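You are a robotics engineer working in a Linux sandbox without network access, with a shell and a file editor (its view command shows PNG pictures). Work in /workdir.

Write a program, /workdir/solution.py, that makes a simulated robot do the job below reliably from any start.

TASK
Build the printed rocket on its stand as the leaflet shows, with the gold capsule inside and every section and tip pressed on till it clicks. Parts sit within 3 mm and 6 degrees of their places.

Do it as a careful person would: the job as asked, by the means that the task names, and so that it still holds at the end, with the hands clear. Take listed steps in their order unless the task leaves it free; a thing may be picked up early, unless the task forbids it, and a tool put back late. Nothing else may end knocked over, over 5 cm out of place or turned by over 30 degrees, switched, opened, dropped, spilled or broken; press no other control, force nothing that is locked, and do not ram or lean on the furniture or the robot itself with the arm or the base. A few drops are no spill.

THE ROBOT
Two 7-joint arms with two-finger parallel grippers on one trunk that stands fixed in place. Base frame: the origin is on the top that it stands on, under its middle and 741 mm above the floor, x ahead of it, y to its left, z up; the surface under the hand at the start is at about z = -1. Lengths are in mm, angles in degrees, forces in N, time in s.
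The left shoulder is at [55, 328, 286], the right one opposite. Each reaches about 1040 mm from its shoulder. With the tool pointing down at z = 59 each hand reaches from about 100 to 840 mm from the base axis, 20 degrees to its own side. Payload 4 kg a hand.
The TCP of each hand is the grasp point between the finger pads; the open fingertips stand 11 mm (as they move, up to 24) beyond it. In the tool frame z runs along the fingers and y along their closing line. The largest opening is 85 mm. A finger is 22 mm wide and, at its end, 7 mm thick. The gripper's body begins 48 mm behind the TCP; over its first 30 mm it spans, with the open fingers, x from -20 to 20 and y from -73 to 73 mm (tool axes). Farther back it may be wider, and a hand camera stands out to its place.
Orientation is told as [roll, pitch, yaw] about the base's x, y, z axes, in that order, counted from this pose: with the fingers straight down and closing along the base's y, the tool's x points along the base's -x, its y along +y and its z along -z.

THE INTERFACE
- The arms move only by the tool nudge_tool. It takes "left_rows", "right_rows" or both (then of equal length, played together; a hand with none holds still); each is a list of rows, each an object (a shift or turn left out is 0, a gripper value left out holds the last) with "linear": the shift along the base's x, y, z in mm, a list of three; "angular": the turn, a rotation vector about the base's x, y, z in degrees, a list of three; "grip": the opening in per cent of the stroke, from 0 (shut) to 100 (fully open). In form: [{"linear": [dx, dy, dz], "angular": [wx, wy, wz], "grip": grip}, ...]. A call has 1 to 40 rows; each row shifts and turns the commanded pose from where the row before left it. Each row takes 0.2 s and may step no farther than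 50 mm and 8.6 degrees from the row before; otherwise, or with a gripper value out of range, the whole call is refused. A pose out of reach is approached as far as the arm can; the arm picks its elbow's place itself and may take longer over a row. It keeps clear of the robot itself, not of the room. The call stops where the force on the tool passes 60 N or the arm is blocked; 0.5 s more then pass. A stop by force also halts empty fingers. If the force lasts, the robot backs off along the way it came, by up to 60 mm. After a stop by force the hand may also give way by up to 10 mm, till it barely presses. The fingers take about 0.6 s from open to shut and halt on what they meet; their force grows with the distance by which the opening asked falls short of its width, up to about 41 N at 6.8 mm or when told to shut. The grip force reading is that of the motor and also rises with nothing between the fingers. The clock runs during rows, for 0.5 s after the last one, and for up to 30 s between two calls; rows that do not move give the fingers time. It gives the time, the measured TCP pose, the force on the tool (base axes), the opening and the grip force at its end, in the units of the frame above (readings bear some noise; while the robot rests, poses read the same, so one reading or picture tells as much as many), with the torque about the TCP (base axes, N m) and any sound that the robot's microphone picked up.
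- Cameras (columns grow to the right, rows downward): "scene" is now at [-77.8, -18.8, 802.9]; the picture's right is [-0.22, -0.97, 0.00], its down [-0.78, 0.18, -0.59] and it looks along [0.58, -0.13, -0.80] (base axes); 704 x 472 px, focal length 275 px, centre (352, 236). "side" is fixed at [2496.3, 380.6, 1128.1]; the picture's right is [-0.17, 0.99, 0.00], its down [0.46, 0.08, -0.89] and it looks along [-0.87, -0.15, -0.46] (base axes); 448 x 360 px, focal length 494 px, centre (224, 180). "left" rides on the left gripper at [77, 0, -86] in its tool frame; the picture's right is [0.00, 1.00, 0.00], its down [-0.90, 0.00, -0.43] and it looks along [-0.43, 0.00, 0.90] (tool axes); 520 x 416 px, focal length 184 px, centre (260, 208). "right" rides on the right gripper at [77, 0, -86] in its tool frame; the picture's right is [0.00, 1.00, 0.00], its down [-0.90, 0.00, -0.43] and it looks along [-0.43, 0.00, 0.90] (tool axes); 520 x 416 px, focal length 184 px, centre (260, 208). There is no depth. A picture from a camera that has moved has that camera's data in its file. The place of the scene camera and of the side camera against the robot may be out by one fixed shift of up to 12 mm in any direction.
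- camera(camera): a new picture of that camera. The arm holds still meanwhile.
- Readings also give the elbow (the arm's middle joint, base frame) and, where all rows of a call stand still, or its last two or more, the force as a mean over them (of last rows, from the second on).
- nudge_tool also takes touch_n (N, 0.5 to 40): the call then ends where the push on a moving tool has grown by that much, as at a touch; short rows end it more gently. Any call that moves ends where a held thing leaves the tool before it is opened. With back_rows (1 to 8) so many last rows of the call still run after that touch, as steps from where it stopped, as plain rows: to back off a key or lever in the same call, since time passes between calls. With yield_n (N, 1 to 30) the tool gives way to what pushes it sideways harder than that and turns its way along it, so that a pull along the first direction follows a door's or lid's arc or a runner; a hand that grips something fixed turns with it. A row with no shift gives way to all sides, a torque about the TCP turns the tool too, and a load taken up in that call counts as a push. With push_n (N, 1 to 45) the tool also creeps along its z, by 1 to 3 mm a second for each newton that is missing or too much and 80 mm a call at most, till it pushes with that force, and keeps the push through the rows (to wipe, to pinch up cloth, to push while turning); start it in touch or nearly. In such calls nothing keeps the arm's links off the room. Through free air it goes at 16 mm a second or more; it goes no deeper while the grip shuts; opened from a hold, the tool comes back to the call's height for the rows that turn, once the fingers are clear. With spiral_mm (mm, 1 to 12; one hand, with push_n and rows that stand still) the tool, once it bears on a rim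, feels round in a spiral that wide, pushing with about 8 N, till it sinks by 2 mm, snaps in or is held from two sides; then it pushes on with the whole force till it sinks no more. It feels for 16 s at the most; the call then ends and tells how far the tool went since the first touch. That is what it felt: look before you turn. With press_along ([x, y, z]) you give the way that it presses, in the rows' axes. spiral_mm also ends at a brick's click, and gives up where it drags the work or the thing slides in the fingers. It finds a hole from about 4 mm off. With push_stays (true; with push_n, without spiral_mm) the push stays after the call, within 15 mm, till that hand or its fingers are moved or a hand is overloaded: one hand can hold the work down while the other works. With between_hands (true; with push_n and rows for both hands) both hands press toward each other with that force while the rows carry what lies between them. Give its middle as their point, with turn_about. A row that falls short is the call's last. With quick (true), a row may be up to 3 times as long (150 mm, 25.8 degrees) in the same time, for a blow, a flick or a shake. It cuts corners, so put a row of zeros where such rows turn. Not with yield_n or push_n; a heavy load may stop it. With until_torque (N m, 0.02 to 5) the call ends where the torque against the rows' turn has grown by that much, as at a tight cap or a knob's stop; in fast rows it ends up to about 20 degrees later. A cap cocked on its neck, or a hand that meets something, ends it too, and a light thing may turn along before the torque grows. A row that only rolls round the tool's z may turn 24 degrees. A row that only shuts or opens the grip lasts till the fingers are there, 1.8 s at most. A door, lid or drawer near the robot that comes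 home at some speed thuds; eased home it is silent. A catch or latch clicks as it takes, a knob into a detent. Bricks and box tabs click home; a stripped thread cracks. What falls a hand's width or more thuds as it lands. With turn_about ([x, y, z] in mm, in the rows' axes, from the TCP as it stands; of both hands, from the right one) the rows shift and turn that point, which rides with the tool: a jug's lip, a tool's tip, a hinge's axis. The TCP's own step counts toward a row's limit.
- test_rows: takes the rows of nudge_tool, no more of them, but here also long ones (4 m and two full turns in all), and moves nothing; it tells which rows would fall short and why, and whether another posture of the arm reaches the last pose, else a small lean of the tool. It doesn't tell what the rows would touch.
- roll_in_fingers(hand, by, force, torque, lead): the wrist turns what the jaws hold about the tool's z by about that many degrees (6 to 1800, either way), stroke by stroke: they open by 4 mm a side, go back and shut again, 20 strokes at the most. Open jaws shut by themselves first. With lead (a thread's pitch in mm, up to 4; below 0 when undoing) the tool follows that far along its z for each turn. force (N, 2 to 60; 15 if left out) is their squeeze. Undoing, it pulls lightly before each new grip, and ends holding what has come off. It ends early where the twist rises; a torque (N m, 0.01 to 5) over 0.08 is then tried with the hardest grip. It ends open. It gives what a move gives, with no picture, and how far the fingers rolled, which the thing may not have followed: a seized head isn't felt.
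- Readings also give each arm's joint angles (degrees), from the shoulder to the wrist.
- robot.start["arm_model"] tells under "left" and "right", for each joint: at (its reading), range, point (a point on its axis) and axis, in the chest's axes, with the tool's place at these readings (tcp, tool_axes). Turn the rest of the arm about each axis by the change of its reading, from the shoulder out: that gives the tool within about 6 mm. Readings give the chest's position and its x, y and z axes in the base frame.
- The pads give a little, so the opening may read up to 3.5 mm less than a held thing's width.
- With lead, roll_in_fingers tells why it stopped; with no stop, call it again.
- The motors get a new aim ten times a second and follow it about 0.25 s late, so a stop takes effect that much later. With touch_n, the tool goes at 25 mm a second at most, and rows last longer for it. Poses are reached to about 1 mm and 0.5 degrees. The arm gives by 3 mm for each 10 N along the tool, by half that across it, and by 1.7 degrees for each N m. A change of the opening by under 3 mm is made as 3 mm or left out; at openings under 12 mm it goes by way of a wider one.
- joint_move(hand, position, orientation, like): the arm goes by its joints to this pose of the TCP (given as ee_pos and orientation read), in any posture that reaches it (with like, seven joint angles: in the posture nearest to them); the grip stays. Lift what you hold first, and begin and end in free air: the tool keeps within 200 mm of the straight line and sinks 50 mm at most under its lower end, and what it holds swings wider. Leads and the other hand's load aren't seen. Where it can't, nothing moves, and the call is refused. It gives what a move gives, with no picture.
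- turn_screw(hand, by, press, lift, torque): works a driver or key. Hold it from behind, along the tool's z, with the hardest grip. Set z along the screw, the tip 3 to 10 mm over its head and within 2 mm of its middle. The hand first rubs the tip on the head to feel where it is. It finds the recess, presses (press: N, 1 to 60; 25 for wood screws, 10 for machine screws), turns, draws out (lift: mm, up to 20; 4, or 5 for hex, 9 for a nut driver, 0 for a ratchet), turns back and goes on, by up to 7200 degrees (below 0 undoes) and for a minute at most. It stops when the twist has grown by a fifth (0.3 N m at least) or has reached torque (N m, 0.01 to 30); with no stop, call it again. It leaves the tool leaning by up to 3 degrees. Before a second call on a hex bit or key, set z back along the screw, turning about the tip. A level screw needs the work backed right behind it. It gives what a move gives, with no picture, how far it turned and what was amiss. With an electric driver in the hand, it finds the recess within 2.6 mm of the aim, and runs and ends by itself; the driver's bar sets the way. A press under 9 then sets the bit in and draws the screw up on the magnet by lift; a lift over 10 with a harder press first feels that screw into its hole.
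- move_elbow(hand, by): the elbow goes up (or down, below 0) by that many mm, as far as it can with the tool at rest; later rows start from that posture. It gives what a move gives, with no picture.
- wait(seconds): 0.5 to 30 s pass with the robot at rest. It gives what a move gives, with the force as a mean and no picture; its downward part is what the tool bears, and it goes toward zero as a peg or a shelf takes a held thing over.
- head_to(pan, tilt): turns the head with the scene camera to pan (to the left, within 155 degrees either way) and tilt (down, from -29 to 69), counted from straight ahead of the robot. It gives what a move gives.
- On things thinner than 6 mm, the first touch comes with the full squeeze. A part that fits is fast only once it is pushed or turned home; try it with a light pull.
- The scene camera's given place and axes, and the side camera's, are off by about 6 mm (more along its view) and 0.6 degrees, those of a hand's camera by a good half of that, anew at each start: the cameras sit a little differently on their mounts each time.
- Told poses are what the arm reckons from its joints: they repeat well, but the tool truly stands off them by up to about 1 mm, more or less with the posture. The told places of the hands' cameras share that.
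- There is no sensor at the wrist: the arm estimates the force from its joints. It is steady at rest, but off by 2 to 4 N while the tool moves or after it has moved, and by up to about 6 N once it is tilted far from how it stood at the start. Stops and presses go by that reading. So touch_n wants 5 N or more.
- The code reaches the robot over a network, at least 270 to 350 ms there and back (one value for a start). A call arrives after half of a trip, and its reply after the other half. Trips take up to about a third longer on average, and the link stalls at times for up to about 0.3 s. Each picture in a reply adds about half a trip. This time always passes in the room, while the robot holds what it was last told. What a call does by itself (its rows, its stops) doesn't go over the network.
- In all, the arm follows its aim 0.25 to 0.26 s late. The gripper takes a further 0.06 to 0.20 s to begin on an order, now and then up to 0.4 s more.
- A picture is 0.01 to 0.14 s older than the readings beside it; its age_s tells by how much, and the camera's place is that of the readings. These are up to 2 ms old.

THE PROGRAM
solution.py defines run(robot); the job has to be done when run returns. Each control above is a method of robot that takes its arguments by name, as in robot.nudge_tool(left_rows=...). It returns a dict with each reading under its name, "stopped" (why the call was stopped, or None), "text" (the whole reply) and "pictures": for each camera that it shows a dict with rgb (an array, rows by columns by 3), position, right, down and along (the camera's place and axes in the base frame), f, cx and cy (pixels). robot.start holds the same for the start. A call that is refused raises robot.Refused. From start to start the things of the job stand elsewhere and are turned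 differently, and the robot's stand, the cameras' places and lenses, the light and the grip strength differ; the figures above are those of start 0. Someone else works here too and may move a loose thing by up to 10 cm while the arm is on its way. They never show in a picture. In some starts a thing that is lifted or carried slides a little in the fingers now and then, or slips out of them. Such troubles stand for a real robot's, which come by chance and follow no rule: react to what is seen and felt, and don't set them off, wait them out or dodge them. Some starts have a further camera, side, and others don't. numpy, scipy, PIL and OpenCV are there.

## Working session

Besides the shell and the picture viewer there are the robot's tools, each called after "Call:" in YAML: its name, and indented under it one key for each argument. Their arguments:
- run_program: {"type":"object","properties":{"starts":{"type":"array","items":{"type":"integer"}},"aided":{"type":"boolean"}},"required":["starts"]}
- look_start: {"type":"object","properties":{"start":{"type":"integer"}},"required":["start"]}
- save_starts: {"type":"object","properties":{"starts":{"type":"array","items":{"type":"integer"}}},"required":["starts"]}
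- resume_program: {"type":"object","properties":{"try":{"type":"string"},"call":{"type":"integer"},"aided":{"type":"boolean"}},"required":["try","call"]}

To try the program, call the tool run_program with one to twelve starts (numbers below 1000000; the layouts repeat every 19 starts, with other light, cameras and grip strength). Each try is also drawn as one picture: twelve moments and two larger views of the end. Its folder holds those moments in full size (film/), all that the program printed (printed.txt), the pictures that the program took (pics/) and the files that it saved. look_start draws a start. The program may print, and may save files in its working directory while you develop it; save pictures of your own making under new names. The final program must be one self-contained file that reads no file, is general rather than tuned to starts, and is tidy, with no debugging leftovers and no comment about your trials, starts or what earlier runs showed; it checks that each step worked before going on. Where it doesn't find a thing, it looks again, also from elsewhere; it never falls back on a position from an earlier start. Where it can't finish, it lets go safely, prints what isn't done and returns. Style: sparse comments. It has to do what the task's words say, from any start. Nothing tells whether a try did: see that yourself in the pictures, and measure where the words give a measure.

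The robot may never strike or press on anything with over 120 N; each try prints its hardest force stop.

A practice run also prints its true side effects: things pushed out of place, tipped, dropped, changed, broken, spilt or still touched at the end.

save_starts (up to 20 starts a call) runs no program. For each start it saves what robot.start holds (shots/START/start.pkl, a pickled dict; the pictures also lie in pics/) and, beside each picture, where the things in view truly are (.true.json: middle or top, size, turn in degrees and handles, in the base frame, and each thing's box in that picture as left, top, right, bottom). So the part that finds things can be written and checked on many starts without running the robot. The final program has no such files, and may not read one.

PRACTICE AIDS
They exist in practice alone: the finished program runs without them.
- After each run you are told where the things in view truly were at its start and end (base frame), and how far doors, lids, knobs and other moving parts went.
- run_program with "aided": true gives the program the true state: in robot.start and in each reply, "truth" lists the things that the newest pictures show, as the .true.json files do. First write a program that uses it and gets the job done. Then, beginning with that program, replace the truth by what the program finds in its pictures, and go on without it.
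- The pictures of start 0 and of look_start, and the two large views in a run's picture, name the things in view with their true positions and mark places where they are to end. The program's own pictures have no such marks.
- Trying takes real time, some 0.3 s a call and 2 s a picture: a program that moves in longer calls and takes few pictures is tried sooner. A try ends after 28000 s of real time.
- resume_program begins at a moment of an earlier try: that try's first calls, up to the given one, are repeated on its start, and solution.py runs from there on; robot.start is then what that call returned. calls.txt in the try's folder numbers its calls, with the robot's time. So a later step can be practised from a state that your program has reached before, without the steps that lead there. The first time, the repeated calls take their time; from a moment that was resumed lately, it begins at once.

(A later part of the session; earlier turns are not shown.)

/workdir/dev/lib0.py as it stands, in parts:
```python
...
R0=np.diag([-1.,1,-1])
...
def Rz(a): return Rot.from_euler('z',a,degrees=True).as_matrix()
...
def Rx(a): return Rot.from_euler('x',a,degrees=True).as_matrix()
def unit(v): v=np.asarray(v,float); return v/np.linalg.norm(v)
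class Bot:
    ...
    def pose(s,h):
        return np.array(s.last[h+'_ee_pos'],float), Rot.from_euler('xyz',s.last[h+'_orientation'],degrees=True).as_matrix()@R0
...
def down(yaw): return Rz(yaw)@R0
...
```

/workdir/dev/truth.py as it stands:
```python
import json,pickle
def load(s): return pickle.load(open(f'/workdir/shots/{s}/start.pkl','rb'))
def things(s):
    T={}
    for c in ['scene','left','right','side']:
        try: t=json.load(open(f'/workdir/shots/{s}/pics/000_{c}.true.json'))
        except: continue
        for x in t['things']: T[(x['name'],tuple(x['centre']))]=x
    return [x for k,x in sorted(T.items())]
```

Call:
run_program:
  starts: [15]
  aided: true

```text
start 15: the program ran to its end; ended at 515 s after 317 calls; force stops 0; side effects: none; picture: runs/003_start15/film.png
truly, at the start (base frame, mm): rocket stand middle [244.0, 84.0, 13.0], turned -116.0 degrees; tail section middle [443.0, 204.0, 23.0], turned -166.0 degrees; fin middle [298.0, 297.0, 20.0], turned -96.0 degrees; fin middle [334.0, 293.0, 20.0], turned -96.0 degrees; fin middle [371.0, 290.0, 20.0], turned -96.0 degrees; fin middle [408.0, 286.0, 20.0], turned -96.0 degrees; capsule middle [344.0, -119.0, 5.0], turned 10.0 degrees; booster middle [429.0, -171.0, 29.0], turned -48.0 degrees; booster middle [203.0, -130.0, 29.0], turned -148.0 degrees; collar middle [289.0, 214.0, 4.0], turned -174.0 degrees; tank section middle [131.0, -169.0, 16.0], turned -22.0 degrees; band middle [124.0, -57.0, 4.0], turned 43.0 degrees; cabin section middle [358.0, -218.0, 10.0], turned 136.0 degrees; nose cone middle [378.0, 22.0, 14.0], turned -128.0 degrees; booster tip middle [185.0, 392.0, 2.0], turned -16.0 degrees; booster tip middle [405.0, 393.0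, 2.0], turned 69.0 degrees
truly, at the end (base frame, mm): rocket stand middle [244.0, 84.0, 13.0], turned -116.0 degrees; tail section middle [443.0, 204.0, 23.0], turned -166.0 degrees; fin middle [298.0, 297.0, 20.0], turned -96.0 degrees; fin middle [335.0, 294.0, 20.0], turned -96.0 degrees; fin middle [372.0, 290.0, 20.0], turned -96.0 degrees; fin middle [409.0, 286.0, 20.0], turned -96.0 degrees; capsule middle [345.0, -120.0, 5.0], turned 10.0 degrees; booster middle [429.0, -171.0, 29.0], turned -48.0 degrees; booster middle [202.0, -129.0, 29.0], turned -147.0 degrees; collar middle [290.0, 215.0, 4.0], turned -174.0 degrees; tank section middle [131.0, -169.0, 16.0], turned -22.0 degrees; band middle [124.0, -57.0, 4.0], turned 43.0 degrees; cabin section middle [358.0, -218.0, 10.0], turned 136.0 degrees; nose cone middle [378.0, 22.0, 14.0], turned -129.0 degrees; booster tip middle [185.0, 392.0, 2.0], turned -16.0 degrees; booster tip middle [405.0, 393.0, 2.0], turned 69.0 degrees
04] | right_opening: 85.1 | right_gripper_force: 0.0 | right_joint angles: [27.2, 80.0, -93.1, 77.4, 81.1, 95.2, 75.0] | right hand out of reach, approached as far as the arm can: row 1 (row 1: the arm would meet the other arm; short by 41.0 mm and 0.0 degrees) | right joints allow a turn about the tool's z of: [30.0, -100.0]
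short right [513. 204.  40.] [350.9 149.1  90.5] clock: 510.4 | right_ee_pos: [350.9, 149.1, 90.5] | right_orientation: [0.0, -0.2, 0.2] | right_contact_force: [2.5, -1.5, 0.8] | right_wrist_torque: [0.14, 0.35, -0.03] | right_opening: 85.1 | right_gripper_force: 0.1 | right_joint angles: [27.2, 80.0, -93.1, 77.4, 81.1, 95.2, 75.0] | right hand out of reach, approached as far as the arm can: row 1 (row 1: the arm would meet the other arm; short by 45.0 mm and 0.0 degrees) | right joints allow a turn about the tool's z of: [30.0, -100.0]
short right [503. 204. 100.] [350.9 149.2  90.5] clock: 512.0 | right_ee_pos: [350.9, 149.2, 90.5] | right_orientation: [0.0, -0.2, 0.2] | right_contact_force: [2.4, -1.6, 0.6] | right_wrist_torque: [0.16, 0.35, -0.04] | right_opening: 85.1 | right_gripper_force: 0.2 | right_joint angles: [27.2, 80.0, -93.1, 77.4, 81.1, 95.2, 75.0] | right hand out of reach, approached as far as the arm can: row 1 (row 1: the arm would meet the other arm; short by 40.0 mm and 0.0 degrees) | right joints allow a turn about the tool's z of: [30.0, -100.0]
short right [394. 293. 100.] [350.8 149.2  90.5] clock: 513.1 | right_ee_pos: [350.8, 149.2, 90.5] | right_orientation: [0.0, -0.2, 0.2] | right_contact_force: [2.5, -1.5, 0.7] | right_wrist_torque: [0.17, 0.36, -0.04] | right_opening: 85.1 | right_gripper_force: 0.1 | right_joint angles: [27.2, 80.0, -93.1, 77.4, 81.1, 95.2, 75.0] | right hand out of reach, approached as far as the arm can: row 1 (row 1: the arm would meet the other arm; short by 38.0 mm and 0.0 degrees) | right joints allow a turn about the tool's z of: [30.0, -100.0]
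short right [404. 293.  62.] [350.9 149.2  90.5] clock: 514.1 | right_ee_pos: [350.9, 149.2, 90.5] | right_orientation: [0.0, -0.2, 0.2] | right_contact_force: [2.5, -1.5, 0.6] | right_wrist_torque: [0.16, 0.37, -0.03] | right_opening: 85.1 | right_gripper_force: 0.0 | right_joint angles: [27.2, 80.0, -93.1, 77.4, 81.1, 95.2, 75.0] | right hand out of reach, approached as far as the arm can: row 1 (row 1: the arm would meet the other arm; short by 39.0 mm and 0.0 degrees) | right joints allow a turn about the tool's z of: [30.0, -100.0]
```

```bash
cd /workdir; ls runs
```

```text
002_start15
003_start15
```

```bash
cd /workdir; sed -e 's/right_//g; s/wrist_torque[^|]*|//; s/contact_force[^|]*|//; s/right joints allow.*of//' runs/003_start15/printed.txt | cut -c1-330 | head -40; cat > dev/mont.py <<'E'
import pickle,numpy as np,cv2
from PIL import Image
def L(p): return pickle.load(open(p,'rb'))[0]
def grid(ims,n,out='/workdir/dev/a.png'):
    h=max(i.shape[0] for i in ims); w=max(i.shape[1] for i in ims)
    ims=[np.pad(i,((0,h-i.shape[0]),(0,w-i.shape[1]),(0,0))) for i in ims]
    while len(ims)%n: ims.append(ims[0]*0)
    Image.fromarray(np.vstack([np.hstack(ims[i:i+n]) for i in range(0,len(ims),n)])).save(out)
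def crop(im,u,v,r,s=2,ry=None):
    ry=ry or r
    u=int(u);v=int(v); P=max(r,ry)+400
    p=np.pad(im,((P,P),(P,P),(0,0)))
    return cv2.resize(p[v+P-ry:v+P+ry,u+P-r:u+P+r],None,fx=s,fy=s,interpolation=cv2.INTER_CUBIC)
def proj(c,P):
    d=np.asarray(P,float)-c['position']; z=d@c['along']
    return np.stack([c['cx']+c['f']*(d@c['right'])/z,c['cy']+c['f']*(d@c['down'])/z],-1)
E
cd dev; python3 - <<'E'
from mont import *
ims=[]
for key in ['tailsect','fin','collar','booster','tanksect','band','cabinsec','capsule','nosecone','boostert']:
    for k in range(4):
        c=L(f'../runs/003_start15/{key}_{k}.pkl'); ims.append(crop(c['rgb'],260,125,120,1))
grid(ims,8)
E
```

```text
clock: 3.5 | left_ee_pos: [435.3, 183.0, 362.2] | left_orientation: [-17.4, 22.7, 17.1] | left_ left_ left_opening: 85.1 | left_gripper_force: 0.0 | left_joint angles: [46.4, 35.4, 79.4, 79.6, -48.8, 117.3, -175.3] | left hand out of reach, approached as far as the arm can: row 5 (row 5: joint 6, 7 at its end (1 is at the should
short left [400.  20. 323.] [435.3 183.  362.2] clock: 3.5 | left_ee_pos: [435.3, 183.0, 362.2] | left_orientation: [-17.4, 22.7, 17.1] | left_ left_ left_opening: 85.1 | left_gripper_force: 0.0 | left_joint angles: [46.4, 35.4, 79.4, 79.6, -48.8, 117.3, -175.3] | left hand out of reach, approached as far as the arm can: row 5 (
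clock: 7.2 | left_ee_pos: [434.3, 181.6, 361.4] | left_orientation: [-17.5, 23.2, 17.5] | left_ left_ left_opening: 85.1 | left_gripper_force: 0.0 | left_joint angles: [46.3, 35.5, 79.3, 79.9, -49.0, 117.4, -175.7] | left hand out of reach, approached as far as the arm can: row 1 (row 1: joint 6, 7 at its end (1 is at the should
short left [ 400. -130.  323.] [434.3 181.6 361.4] clock: 7.2 | left_ee_pos: [434.3, 181.6, 361.4] | left_orientation: [-17.5, 23.2, 17.5] | left_ left_ left_opening: 85.1 | left_gripper_force: 0.0 | left_joint angles: [46.3, 35.5, 79.3, 79.9, -49.0, 117.4, -175.7] | left hand out of reach, approached as far as the arm can: row 
short left [ 400. -130.  423.] [433.5 180.3 360.2] clock: 8.2 | left_ee_pos: [433.5, 180.3, 360.2] | left_orientation: [-18.0, 23.2, 17.3] | left_ left_ left_opening: 85.1 | left_gripper_force: 0.1 | left_joint angles: [46.4, 35.3, 79.2, 80.5, -49.3, 117.1, -175.4] | left hand out of reach, approached as far as the arm can: row 
short right [443. 204. 150.] [425.9  95.2 164. ] clock: 13.4 | ee_pos: [425.9, 95.2, 164.0] | orientation: [0.0, 0.2, -22.6] |   opening: 77.2 | gripper_force: 0.1 | joint angles: [47.2, 41.0, -3.4, 73.6, 2.2, 65.5, 106.7] | right hand out of reach, approached as far as the arm can: row 8 (row 8: the arm would meet the other arm
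short right [443. 204.  79.] [425.9  94.8 164.2] clock: 14.5 | ee_pos: [425.9, 94.8, 164.2] | orientation: [0.1, 0.2, -22.6] |   opening: 77.2 | gripper_force: 0.1 | joint angles: [47.1, 40.9, -3.5, 73.7, 2.2, 65.4, 106.8] | right hand out of reach, approached as far as the arm can: row 1 (row 1: the arm would meet the other arm
short right [443. 204.  49.] [425.5  95.7 162.9] clock: 16.1 | ee_pos: [425.5, 95.7, 162.9] | orientation: [0.1, 0.2, -22.6] |   opening: 77.2 | gripper_force: 0.0 | joint angles: [47.2, 41.1, -3.5, 73.7, 2.2, 65.3, 106.7] | right hand out of reach, approached as far as the arm can: row 1 (row 1: the arm would meet the other arm
tail section clock: 18.3 | ee_pos: [425.6, 95.7, 163.2] | orientation: [0.1, 0.2, -22.6] |  mean force: [1.12, -0.19, 0.5] |  opening: 0.0 | gripper_force: 31.5 | joint angles: [47.2, 41.0, -3.5, 73.7, 2.2, 65.3, 106.7] | : [30.0, -60.0]
short right [443. 204. 150.] [425.6  95.7 163.2] clock: 19.3 | ee_pos: [425.6, 95.7, 163.2] | orientation: [0.1, 0.2, -22.6] |   opening: 0.0 | gripper_force: 31.3 | joint angles: [47.2, 41.0, -3.5, 73.7, 2.2, 65.3, 106.7] | right hand out of reach, approached as far as the arm can: row 1 (row 1: the arm would meet the other arm
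short left [ 400. -130.  323.] [433.2 178.4 359.3] clock: 25.4 | left_ee_pos: [433.2, 178.4, 359.3] | left_orientation: [-18.6, 23.7, 17.5] | left_ left_ left_opening: 85.1 | left_gripper_force: 0.0 | left_joint angles: [46.2, 35.4, 79.0, 80.9, -49.8, 117.1, -175.7] | left hand out of reach, approached as far as the arm can: row
short right [ 400. -120.  426.] [ 398.3 -133.5  426.3] clock: 29.1 | ee_pos: [398.3, -133.5, 426.3] | orientation: [0.1, -0.2, 73.4] |   opening: 0.0 | gripper_force: 30.8 | joint angles: [-12.2, 45.2, -110.4, 71.0, 48.6, 117.4, 175.4] | right hand out of reach, approached as far as the arm can: row 11 (row 11: joint 6, 7 at its
short left [ 400. -130.  423.] [432.6 178.1 359.2] clock: 41.4 | left_ee_pos: [432.6, 178.1, 359.2] | left_orientation: [-18.6, 23.7, 17.5] | left_ left_ left_opening: 85.1 | left_gripper_force: 0.0 | left_joint angles: [46.5, 35.3, 79.1, 81.1, -49.7, 117.0, -175.7] | left hand out of reach, approached as far as the arm can: row
short right [443. 204. 150.] [425.3  91.9 164.1] clock: 45.9 | ee_pos: [425.3, 91.9, 164.1] | orientation: [-0.4, -0.2, -22.2] |   opening: 0.0 | gripper_force: 31.2 | joint angles: [22.2, 54.3, -60.0, 72.7, 46.1, 78.1, 77.8] | right hand out of reach, approached as far as the arm can: row 8 (row 8: the arm would meet the other 
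short right [443. 204.  59.] [425.4  91.6 164.1] clock: 47.0 | ee_pos: [425.4, 91.6, 164.1] | orientation: [-0.3, -0.2, -22.2] |   opening: 0.0 | gripper_force: 30.5 | joint angles: [22.1, 54.2, -60.0, 72.9, 46.1, 77.9, 77.7] | right hand out of reach, approached as far as the arm can: row 1 (row 1: the arm would meet the other 
short right [443. 204.  49.] [425.4  91.6 164.1] clock: 59.5 | ee_pos: [425.4, 91.6, 164.1] | orientation: [-0.3, -0.2, -22.2] |   opening: 0.0 | gripper_force: 31.0 | joint angles: [22.1, 54.2, -60.0, 72.9, 46.1, 77.9, 77.7] | : [50.0, -110.0]
short right [443. 204. 150.] [425.8  91.6 163.1] clock: 62.2 | ee_pos: [425.8, 91.6, 163.1] | orientation: [-0.3, -0.2, -22.4] |   opening: 76.9 | gripper_force: 0.1 | joint angles: [22.1, 54.2, -59.9, 73.0, 46.1, 77.7, 77.6] | right hand out of reach, approached as far as the arm can: row 1 (row 1: the arm would meet the other 
short left [ 400. -130.  423.] [432.6 178.1 359.1] clock: 63.2 | left_ee_pos: [432.6, 178.1, 359.1] | left_orientation: [-18.6, 23.7, 17.5] | left_ left_ left_opening: 85.1 | left_gripper_force: 0.1 | left_joint angles: [46.5, 35.3, 79.1, 81.1, -49.7, 117.0, -175.7] | left hand out of reach, approached as far as the arm can: row
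fin clock: 75.5 | ee_pos: [297.6, 296.7, 42.2] | orientation: [-0.1, -0.1, 83.9] |  mean force: [2.13, -0.82, 0.67] |  opening: 4.3 | gripper_force: 37.1 | joint angles: [51.4, 77.7, -68.6, 46.5, 66.3, 83.5, 169.6] | : [360.0, 0.0]
short left [ 400. -130.  323.] [432.2 175.4 358.1] clock: 84.0 | left_ee_pos: [432.2, 175.4, 358.1] | left_orientation: [-19.1, 24.2, 17.3] | left_ left_ left_opening: 85.1 | left_gripper_force: 0.0 | left_joint angles: [46.2, 35.4, 78.7, 81.3, -50.2, 117.2, -175.7] | left hand out of reach, approached as far as the arm can: row
short right [ 400. -120.  422.] [ 398.9 -133.2  423.1] clock: 87.0 | ee_pos: [398.9, -133.2, 423.1] | orientation: [-0.1, -0.3, 74.4] |   opening: 4.3 | gripper_force: 37.5 | joint angles: [-12.0, 46.1, -111.4, 71.8, 49.4, 117.5, 175.5] | right hand out of reach, approached as far as the arm can: row 11 (row 11: joint 6, 7 at it
short left [ 400. -130.  423.] [431.1 174.9 357.1] clock: 99.3 | left_ee_pos: [431.1, 174.9, 357.1] | left_orientation: [-19.1, 24.2, 17.8] | left_ left_ left_opening: 85.1 | left_gripper_force: 0.0 | left_joint angles: [46.8, 35.8, 79.9, 81.9, -50.6, 117.4, -175.4] | left hand out of reach, approached as far as the arm can: row
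short left [ 400. -130.  423.] [430.3 173.9 357. ] clock: 111.9 | left_ee_pos: [430.3, 173.9, 357.0] | left_orientation: [-19.1, 24.1, 17.8] | left_ left_ left_opening: 85.1 | left_gripper_force: 0.1 | left_joint angles: [47.0, 35.8, 80.0, 82.0, -50.6, 117.3, -175.6] | left hand out of reach, approached as far as the arm can: ro
collar clock: 125.4 | ee_pos: [288.6, 215.2, 17.6] | orientation: [0.0, 0.0, 0.0] |  mean force: [1.76, -2.17, -0.84] |  opening: 46.4 | gripper_force: 40.5 | joint angles: [42.4, 69.6, -57.8, 72.1, 58.5, 68.4, 77.6] | : [320.0, -100.0]
short left [ 400. -130.  323.] [430.2 172.5 355.6] clock: 134.2 | left_ee_pos: [430.2, 172.5, 355.6] | left_orientation: [-19.6, 24.6, 18.1] | left_ left_ left_opening: 85.1 | left_gripper_force: 0.1 | left_joint angles: [46.8, 35.8, 79.8, 82.5, -51.0, 117.3, -175.8] | left hand out of reach, approached as far as the arm can: ro
short right [ 400. -120.  413.] [ 398.3 -132.8  416.1] clock: 138.1 | ee_pos: [398.3, -132.8, 416.1] | orientation: [-0.1, -0.4, 75.7] |   opening: 46.4 | gripper_force: 40.7 | joint angles: [-11.9, 47.5, -112.9, 73.3, 50.5, 117.6, 175.2] | right hand out of reach, approached as far as the arm can: row 11 (row 11: joint 6, 7 at 
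short left [ 400. -130.  423.] [429.2 170.3 355.6] clock: 150.4 | left_ee_pos: [429.2, 170.3, 355.6] | left_orientation: [-20.2, 24.6, 17.8] | left_ left_ left_opening: 85.1 | left_gripper_force: 0.1 | left_joint angles: [47.1, 35.6, 79.8, 83.0, -51.3, 117.0, -175.7] | left hand out of reach, approached as far as the arm can: ro
short left [ 400. -130.  423.] [428.5 169.3 354.3] clock: 163.8 | left_ee_pos: [428.5, 169.3, 354.3] | left_orientation: [-20.7, 25.1, 18.1] | left_ left_ left_opening: 85.1 | left_gripper_force: 0.0 | left_joint angles: [46.8, 35.7, 79.6, 83.5, -51.7, 117.1, -175.8] | left hand out of reach, approached as far as the arm can: ro
booster clock: 174.3 | ee_pos: [203.7, -130.1, 61.8] | orientation: [0.1, 0.1, -0.3] |  mean force: [1.95, -1.08, 0.41] |  opening: 22.9 | gripper_force: 40.9 | joint angles: [13.1, 36.0, -56.4, 140.5, 61.6, 33.6, 59.0] | : [360.0, -140.0]
short left [ 400. -130.  323.] [427.4 167.6 353.1] clock: 181.4 | left_ee_pos: [427.4, 167.6, 353.1] | left_orientation: [-21.3, 25.1, 17.9] | left_ left_ left_opening: 85.1 | left_gripper_force: 0.2 | left_joint angles: [47.1, 35.5, 79.5, 84.2, -51.9, 116.7, -175.6] | left hand out of reach, approached as far as the arm can: ro
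short right [ 400. -120.  433.] [ 398.6 -136.2  433.7] clock: 184.3 | ee_pos: [398.6, -136.2, 433.7] | orientation: [0.0, -0.2, 71.8] |   opening: 22.9 | gripper_force: 40.6 | joint angles: [-12.6, 44.0, -109.5, 69.8, 47.8, 117.6, 175.3] | right hand out of reach, approached as far as the arm can: row 10 (row 10: joint 6, 7 at i
short right [ 400. -130.  433.] [ 398.1 -131.2  433. ] clock: 193.8 | ee_pos: [398.1, -131.2, 433.0] | orientation: [-0.3, -0.1, 0.0] |   opening: 22.9 | gripper_force: 40.8 | joint angles: [-14.8, 35.2, -94.9, 69.3, 37.8, 109.8, 113.3] | : [320.0, -70.0]
short left [ 400. -130.  423.] [426.2 165.2 352.3] clock: 196.7 | left_ee_pos: [426.2, 165.2, 352.3] | left_orientation: [-21.2, 25.6, 18.4] | left_ left_ left_opening: 85.1 | left_gripper_force: 0.1 | left_joint angles: [47.5, 36.3, 80.8, 84.5, -52.7, 117.5, -175.5] | left hand out of reach, approached as far as the arm can: ro
short left [ 400. -130.  423.] [426.2 165.  352.2] clock: 207.8 | left_ee_pos: [426.2, 165.0, 352.2] | left_orientation: [-21.8, 25.6, 18.1] | left_ left_ left_opening: 85.1 | left_gripper_force: 0.2 | left_joint angles: [47.4, 36.1, 80.6, 84.8, -52.9, 117.4, -175.2] | left hand out of reach, approached as far as the arm can: ro
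short right [ 131. -169.   64.] [ 131.5 -167.7  129.7] clock: 213.5 | ee_pos: [131.5, -167.7, 129.7] | orientation: [0.0, 0.0, 0.0] |   opening: 77.6 | gripper_force: 0.0 | joint angles: [-5.5, 22.1, -87.8, 145.0, 35.9, 39.9, 68.7] | right hand out of reach, approached as far as the arm can: row 1 (row 1: joint 4 at its end (1 i
short right [ 131. -169.   34.] [ 131.8 -167.1  127.3] clock: 215.1 | ee_pos: [131.8, -167.1, 127.3] | orientation: [0.0, -0.1, -0.1] |   opening: 77.6 | gripper_force: 0.0 | joint angles: [-4.0, 24.3, -88.2, 145.2, 39.0, 40.9, 64.4] | right hand out of reach, approached as far as the arm can: row 1 (row 1: joint 4 at its end (1
tank section clock: 217.3 | ee_pos: [131.7, -166.8, 127.3] | orientation: [-0.4, -0.2, 0.0] |  mean force: [1.41, -1.15, -0.39] |  opening: 0.0 | gripper_force: 32.6 | joint angles: [-2.8, 24.2, -87.5, 144.9, 38.8, 41.3, 64.2] | : [280.0, -140.0]
short left [ 400. -130.  323.] [425.9 163.1 351.1] clock: 224.3 | left_ee_pos: [425.9, 163.1, 351.1] | left_orientation: [-22.3, 26.1, 18.4] | left_ left_ left_opening: 85.1 | left_gripper_force: 0.0 | left_joint angles: [47.2, 36.2, 80.5, 85.3, -53.4, 117.4, -175.4] | left hand out of reach, approached as far as the arm can: ro
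short right [ 400. -120.  418.] [ 398.9 -132.5  420.3] clock: 227.3 | ee_pos: [398.9, -132.5, 420.3] | orientation: [0.1, -0.3, 74.8] |   opening: 0.0 | gripper_force: 33.0 | joint angles: [-11.9, 46.7, -111.7, 72.2, 49.7, 117.5, 175.4] | right hand out of reach, approached as far as the arm can: row 11 (row 11: joint 6, 7 at it
short left [ 400. -130.  423.] [424.9 162.1 350.7] clock: 239.8 | left_ee_pos: [424.9, 162.1, 350.7] | left_orientation: [-22.3, 26.1, 18.4] | left_ left_ left_opening: 85.1 | left_gripper_force: 0.1 | left_joint angles: [47.5, 36.1, 80.6, 85.6, -53.3, 117.2, -175.5] | left hand out of reach, approached as far as the arm can: ro
```

View /workdir/dev/a.png

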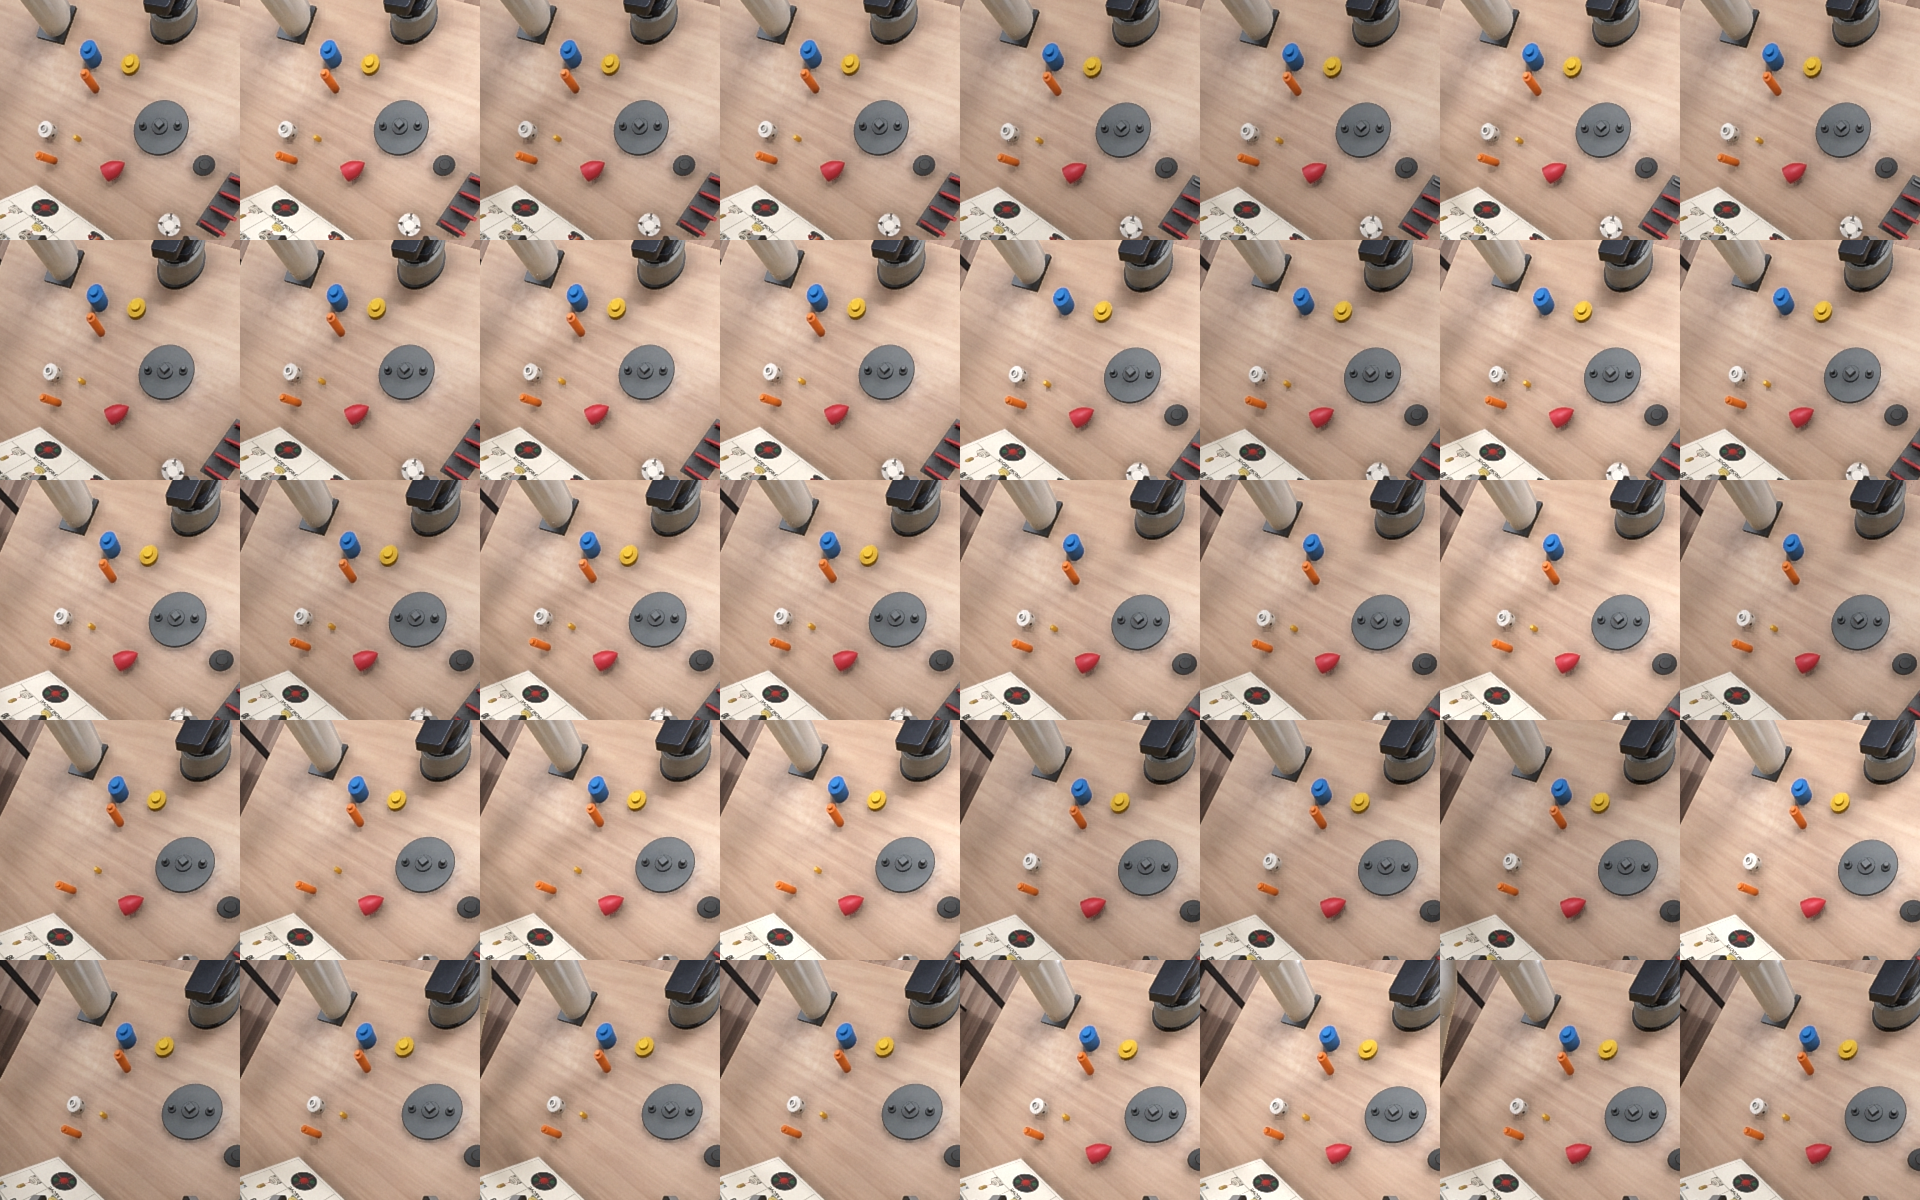

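```bash
cd /workdir/dev; python3 - <<'E'
from mont import *
ims=[]
for key in ['fin_a','fin_b','fin_c','collar_c','booster_c','cabinsec_c','capsule_c','nosecone_c','boostert_c','stand_0','stand_1','stand_3']:
    c=L(f'../runs/003_start15/{key}.pkl'); ims.append(c['rgb'][:,20:500])
grid(ims,4)
E
grep -E '^(tail|fin|collar|booster|tank|band|cabin|capsule|nose)' ../runs/003_start15/printed.txt | sed -E 's/clock.*right_opening/ /; s/right_joint.*//'
```

```text
tail section  : 0.0 | right_gripper_force: 31.5 | 
fin  : 4.3 | right_gripper_force: 37.1 | 
collar  : 46.4 | right_gripper_force: 40.5 | 
booster  : 22.9 | right_gripper_force: 40.9 | 
tank section  : 0.0 | right_gripper_force: 32.6 | 
band  : 46.8 | right_gripper_force: 40.5 | 
cabin section  : 46.8 | right_gripper_force: 40.9 | 
capsule  : 15.1 | right_gripper_force: 41.0 | 
nose cone  : 59.9 | right_gripper_force: 40.6 | 
booster tip  : 0.0 | right_gripper_force: 29.4 | 
```

View /workdir/dev/a.png

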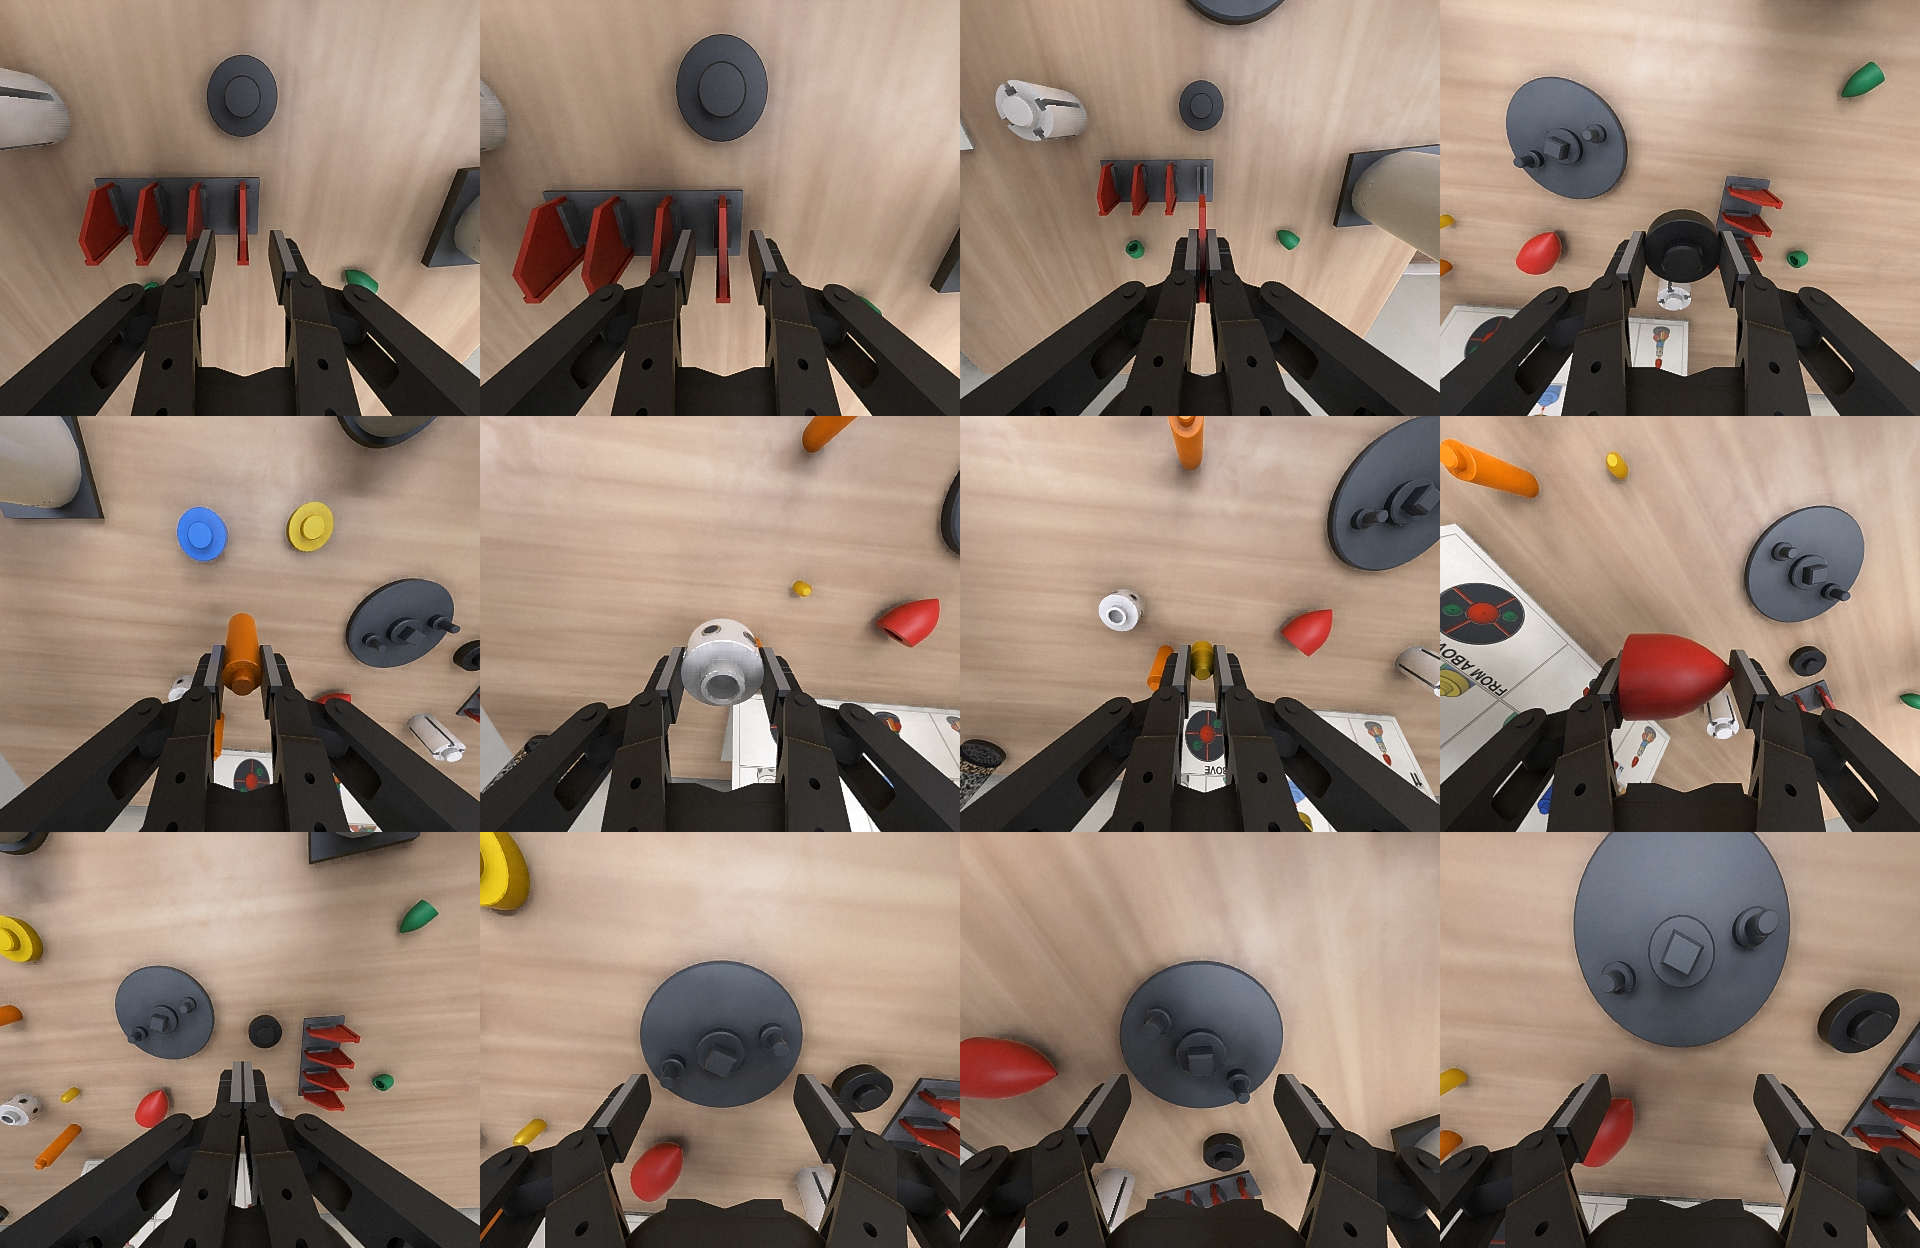

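```bash
cd /workdir/dev; cat > k0.py <<'E'
from truth import *
import numpy as np,glob
from scipy.spatial.transform import Rotation as Rot
np.set_printoptions(precision=2,suppress=True,linewidth=150)
def zero(m):
    P=np.array(m['point'],float);A=np.array(m['axis'],float);A/=np.linalg.norm(A,axis=1)[:,None];t=np.array(m['tcp'],float);T=np.array(m['tool_axes']).T
    for i in range(6,-1,-1):
        R=Rot.from_rotvec(-A[i]*np.radians(m['at'][i])).as_matrix()
        for j in range(i+1,7): P[j]=P[i]+R@(P[j]-P[i]);A[j]=R@A[j]
        t=P[i]+R@(t-P[i]);T=R@T
    return P,A,t,T
for s in (0,15,7):
  for h in ('left','right'):
    P,A,t,T=zero(load(s)['arm_model'][h]); print(s,h,P.ravel(),np.round(A).astype(int).ravel(),t,T.ravel(), load(s)['chest position'])
E
python3 k0.py
```

```text
0 left [  60.    330.   -128.3    60.02  335.41    0.     60.04  341.76  210.43   60.06  335.33  420.81   60.1   328.98  629.21   60.02  328.85  735.12
   59.93  328.66  902.62] [ 0  0 -1  0  1  0  0  0  1  0  1  0  0  0  1  0  1  0  0  0  1] [  59.86  328.66 1044.62] [-1.  0. -0. -0. -1.  0. -0.  0.  1.] [0.1, 0.1, 285.7]
0 right [  60.   -330.   -128.3    60.   -335.41    0.     59.95 -341.8   210.4    59.99 -335.36  420.82   60.01 -329.05  629.24   60.07 -328.9   735.2
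   60.07 -328.65  902.6 ] [ 0  0  1  0  1  0  0  0 -1  0  1  0  0  0 -1  0  1  0  0  0 -1] [  60.11 -328.63 1044.7 ] [-1.  0. -0. -0. -1.  0. -0.  0.  1.] [0.1, 0.1, 285.7]
15 left [  60.    330.   -128.3    59.96  335.36    0.     59.97  341.69  210.44   60.02  335.35  420.77   59.99  328.94  629.22   59.94  328.73  735.12
   59.9   328.56  902.62] [ 0  0 -1  0  1  0  0  0  1  0  1  0  0  0  1  0  1  0  0  0  1] [  59.85  328.53 1044.62] [-1.  0. -0. -0. -1.  0. -0.  0.  1.] [0.1, 0.0, 285.8]
15 right [  60.   -330.   -128.3    59.95 -335.38   -0.     60.   -341.7   210.42   59.97 -335.41  420.77   59.93 -329.02  629.22   59.92 -328.81  735.05
   59.88 -328.66  902.55] [ 0  0  1  0  1  0  0  0 -1  0  1  0  0  0 -1  0  1  0  0  0 -1] [  59.84 -328.65 1044.55] [-1.  0.  0. -0. -1.  0.  0.  0.  1.] [0.1, 0.0, 285.8]
7 left [  60.    330.   -128.3    60.04  335.37    0.     60.01  341.77  210.41   59.96  335.4   420.81   59.95  328.97  629.29   59.95  328.76  735.18
   59.94  328.6   902.68] [ 0  0 -1  0  1  0  0  0  1  0  1  0  0  0  1  0  1  0  0  0  1] [  59.95  328.52 1044.68] [-1.  0. -0. -0. -1. -0. -0. -0.  1.] [-0.0, 0.1, 285.6]
7 right [  60.   -330.   -128.3    59.99 -335.33    0.     59.89 -341.73  210.42   59.85 -335.43  420.83   59.9  -329.11  629.26   59.85 -328.93  735.16
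   59.85 -328.81  902.66] [ 0  0  1  0  1  0  0  0 -1  0  1  0  0  0 -1  0  1  0  0  0 -1] [  59.92 -328.85 1044.66] [-1.  0.  0. -0. -1. -0.  0. -0.  1.] [-0.0, 0.1, 285.6]
```

```bash
cd /workdir/dev; cat > kin0.py <<'E'
def rotm(axis,ang):
    ang=np.asarray(ang,float); x,y,z=axis
    K=np.array([[0,-z,y],[z,0,-x],[-y,x,0.]])
    return np.eye(3)+np.sin(ang)[...,None,None]*K+(1-np.cos(ang))[...,None,None]*(K@K)
class Arm:
    def __init__(s,m,chest):
        P=np.array(m['point'],float)+chest;A=np.array(m['axis'],float);A/=np.linalg.norm(A,axis=1)[:,None];t=np.array(m['tcp'],float)+chest;T=np.array(m['tool_axes']).T
        for i in range(6,-1,-1):
            R=rotm(A[i],-np.radians(m['at'][i]))
            P[i+1:]=P[i]+(P[i+1:]-P[i])@R.T;A[i+1:]=A[i+1:]@R.T
            t=P[i]+R@(t-P[i]);T=R@T
        s.P=np.vstack([P,t]);s.A=np.round(A);s.T=np.round(T);s.lim=np.array(m['range'])
        s.S=np.array([P[0,0],P[0,1],P[1,2]]);s.L=[P[3,2]-P[1,2],P[5,2]-P[3,2],t[2]-P[5,2]];s.sg=s.A.sum(1)
    def fk(s,q):
        q=np.radians(q);R=np.broadcast_to(np.eye(3),q.shape[:-1]+(3,3));p=[np.broadcast_to(s.P[0],q.shape[:-1]+(3,))];ax=[]
        for i in range(7):
            R=R@rotm(s.A[i],q[...,i]);ax.append(R@s.A[i]);p.append(p[-1]+R@(s.P[i+1]-s.P[i]))
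        return np.stack(p,-2),R@s.T,np.stack(ax,-2)
    def ik(s,p,R,psi):
        L1,L2,L3=s.L;v=p-L3*R[:,2]-s.S;d=np.linalg.norm(v);n=v/d
        c4=(d*d-L1*L1-L2*L2)/(2*L1*L2)
        if abs(c4)>=1:return np.zeros((0,7))
        q4=np.arccos(c4);a=(d*d+L1*L1-L2*L2)/(2*d);h=np.sqrt(L1*L1-a*a)
        u=unit(np.array([0,0,1.])-n*n[2]);w=np.cross(n,u);ps=np.radians(psi)[:,None]
        E=a*n+h*(np.cos(ps)*u+np.sin(ps)*w);z3=E/L1;x3=((v-E)/L2-c4*z3)/np.sin(q4)
        R3=np.stack([x3,np.cross(z3,x3),z3],-1);R7=np.swapaxes(R3@rotm([0,1,0],q4),1,2)@R@s.T.T
        def zyz(M,g): return np.stack([np.arctan2(g*M[:,1,2],g*M[:,0,2]),g*np.arccos(np.clip(M[:,2,2],-1,1)),np.arctan2(g*M[:,2,1],-g*M[:,2,0])],1)
        return np.degrees(np.vstack([np.hstack([zyz(R3,g),np.full((len(ps),1),q4),zyz(R7,k)]) for g in(1,-1) for k in(1,-1)]))*s.sg
    def margin(s,q): return np.minimum(q-s.lim[:,0],s.lim[:,1]-q).min(-1)
def euler(R): return Rot.from_matrix(R@R0.T).as_euler('xyz',degrees=True)
def jm(b,h,p,R,psis=np.arange(-70,71,10.),show=False):
    arm=b.arm[h];Q=arm.ik(np.array(p,float),R,psis);q0=np.array(b.last[h+'_joint angles'])
    if not len(Q): print('no ik',h,p);return False
    cost=-np.minimum(arm.margin(Q),25)+np.abs(Q-q0).sum(1)*.02+np.abs(np.tile(psis,4))*.1
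    for i in np.argsort(cost)[:3]:
        try:
            b.last=b.r.joint_move(hand=h,position=[float(x) for x in p],orientation=euler(R).tolist(),like=Q[i].tolist())
            q=np.array(b.last[h+'_joint angles'])
            if show or b.last['stopped'] or np.abs(q-Q[i]).max()>8: print('jm',h,np.round(p),np.round(Q[i]),q,b.last['clock'],b.last['stopped'],np.round(b.pose(h)[0]-p,1))
            return True
        except b.r.Refused as e: print('refused',h,np.round(p),np.round(q0),np.round(Q[i]),e)
    return False
E
cat > t.py <<'E'
exec(open('lib0.py').read());exec(open('kin0.py').read())
from truth import *
np.set_printoptions(precision=1,suppress=True,linewidth=150)
d=load(15); A={h:Arm(d['arm_model'][h],np.array(d['chest position'])) for h in('left','right')}
P,R,_=A['right'].fk(np.array([51.4, 77.7, -68.6, 46.5, 66.3, 83.5, 169.6]));print(P[-1],euler(R),'[297.6, 296.7, 42.2] 83.9')
P,R,_=A['left'].fk(np.array([46.4, 35.4, 79.4, 79.6, -48.8, 117.3, -175.3]));print(P[-1],euler(R),'[435.3, 183.0, 362.2] [-17.4, 22.7, 17.1]')
for h in A:
    Q=A[h].ik(np.array([400,0,50.]),down(20),np.array([0,40.]));print(Q,A[h].fk(Q)[0][:,-1])
psis=np.arange(-70,71,10.)
for H in ([400,-120,300],[400,-200,300],[430,-200,250]):
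  H=np.array(H,float)
  for az in (-90,-70,-50):
    zt=np.array([np.cos(np.radians(az)),np.sin(np.radians(az)),0]);RL=np.array([[0,0,1],np.cross(zt,[0,0,1]),zt]).T
    Q=A['left'].ik(H-RL@[77,0,-10],RL,psis);i=np.argmax(A['left'].margin(Q))
    o=[]
    for R in [Rz(az+90)@x for x in [down(90),down(-90),Rx(45)@down(90),Rx(80)@down(90),Rx(45)@down(-90),Rx(80)@down(-90),down(0)]]:
        q=A['right'].ik(H-R[:,2]*20,R,psis);o.append(A['right'].margin(q).max() if len(q) else -99)
    print(H,az,Q[i],A['left'].margin(Q[i]),np.array(o))
E
python3 t.py
```

```text
[297.4 296.7  42.3] [-0.  -0.1 83.8] [297.6, 296.7, 42.2] 83.9
[435.1 182.8 362.4] [-17.4  22.7  17.1] [435.3, 183.0, 362.2] [-17.4, 22.7, 17.1]
[[  44.2   40.9    0.   100.    -0.    39.   115.8]
 [  75.6   52.7   53.   100.   -51.    54.8  158.7]
 [  44.2   40.9    0.   100.   180.   -39.   -64.2]
 [  75.6   52.7   53.   100.   129.   -54.8  -21.3]
 [-135.8  -40.9 -180.   100.    -0.    39.   115.8]
 [-104.4  -52.7 -127.   100.   -51.    54.8  158.7]
 [-135.8  -40.9 -180.   100.   180.   -39.   -64.2]
 [-104.4  -52.7 -127.   100.   129.   -54.8  -21.3]] [[399.   -1.1  50. ]
 [405.5  -5.3  41.9]
 [399.4  -0.5  49.9]
 [405.4  -4.6  41.8]
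 [382.8 -17.9  50. ]
 [382.8 -11.2  41.9]
 [383.2 -17.3  50. ]
 [382.7 -10.5  41.8]]
[[  44.2   40.9    0.   100.    -0.    39.   155.8]
 [  12.7   52.7  -53.   100.    51.    54.8  113. ]
 [  44.2   40.9    0.   100.   180.   -39.   -24.2]
 [  12.7   52.7  -53.   100.  -129.   -54.8  -67. ]
 [-135.8  -40.9 -180.   100.    -0.    39.   155.8]
 [-167.3  -52.7  127.   100.    51.    54.8  113. ]
 [-135.8  -40.9 -180.   100.   180.   -39.   -24.2]
 [-167.3  -52.7  127.   100.  -129.   -54.8  -67. ]] [[399.1   1.   50. ]
 [394.5  -5.3  58.1]
 [399.5   0.4  50. ]
 [395.2  -5.4  58.1]
 [382.8  17.8  50.1]
 [389.4  17.6  58.1]
 [383.2  17.2  50.1]
 [390.1  17.4  58.1]]
[ 400. -120.  300.] -90 [-19.1  82.7 -69.1 120.4  67.1 -24.1  25.1] 24.63204049568482 [39.3 39.3 33.1 22.5 33.1 22.5 37.1]
[ 400. -120.  300.] -70 [  -9.5   83.7  -67.5  135.  -155.3   58.7 -113.9] 9.981152974687973 [39.3 39.3 46.6 42.2 46.6 42.2 31.1]
[ 400. -120.  300.] -50 [  11.4   84.5  -66.7  139.6 -169.5  101.7 -109.5] 5.369234731239118 [39.3 39.3 32.8 30.6 32.8 30.6 31.1]
[ 400. -200.  300.] -90 [ -7.2  82.7 -69.5 113.   55.8 -26.   32.6] 32.02496302547695 [40.4 40.4 35.4 28.7 35.4 28.7 35.7]
[ 400. -200.  300.] -70 [   9.7   70.1  -53.3  125.5 -155.5   67.8 -135.1] 19.46547922674017 [40.4 40.4 41.8 42.5 41.8 42.5 28.6]
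[ 400. -200.  300.] -50 [ 19.8  83.  -68.5 127.2   5.  -96.5  68.5] 17.822670627501708 [40.4 40.4 26.2 21.  26.2 21.  35.7]
[ 430. -200.  250.] -90 [ -4.   82.  -57.8 106.1  72.9 -34.3  15. ] 38.94004970282735 [47.2 47.2 35.2 32.6 35.2 32.6 40.6]
[ 430. -200.  250.] -70 [   4.1   82.2  -56.6  119.4 -148.5   60.5 -128.5] 25.61075935179298 [47.2 47.2 46.  41.9 46.  41.9 34.1]
[ 430. -200.  250.] -50 [ 16.5  88.6 -63.4 122.3  13.2 -91.2  67. ] 22.706112643863975 [47.2 47.2 29.2 19.  29.2 19.  41.9]
```

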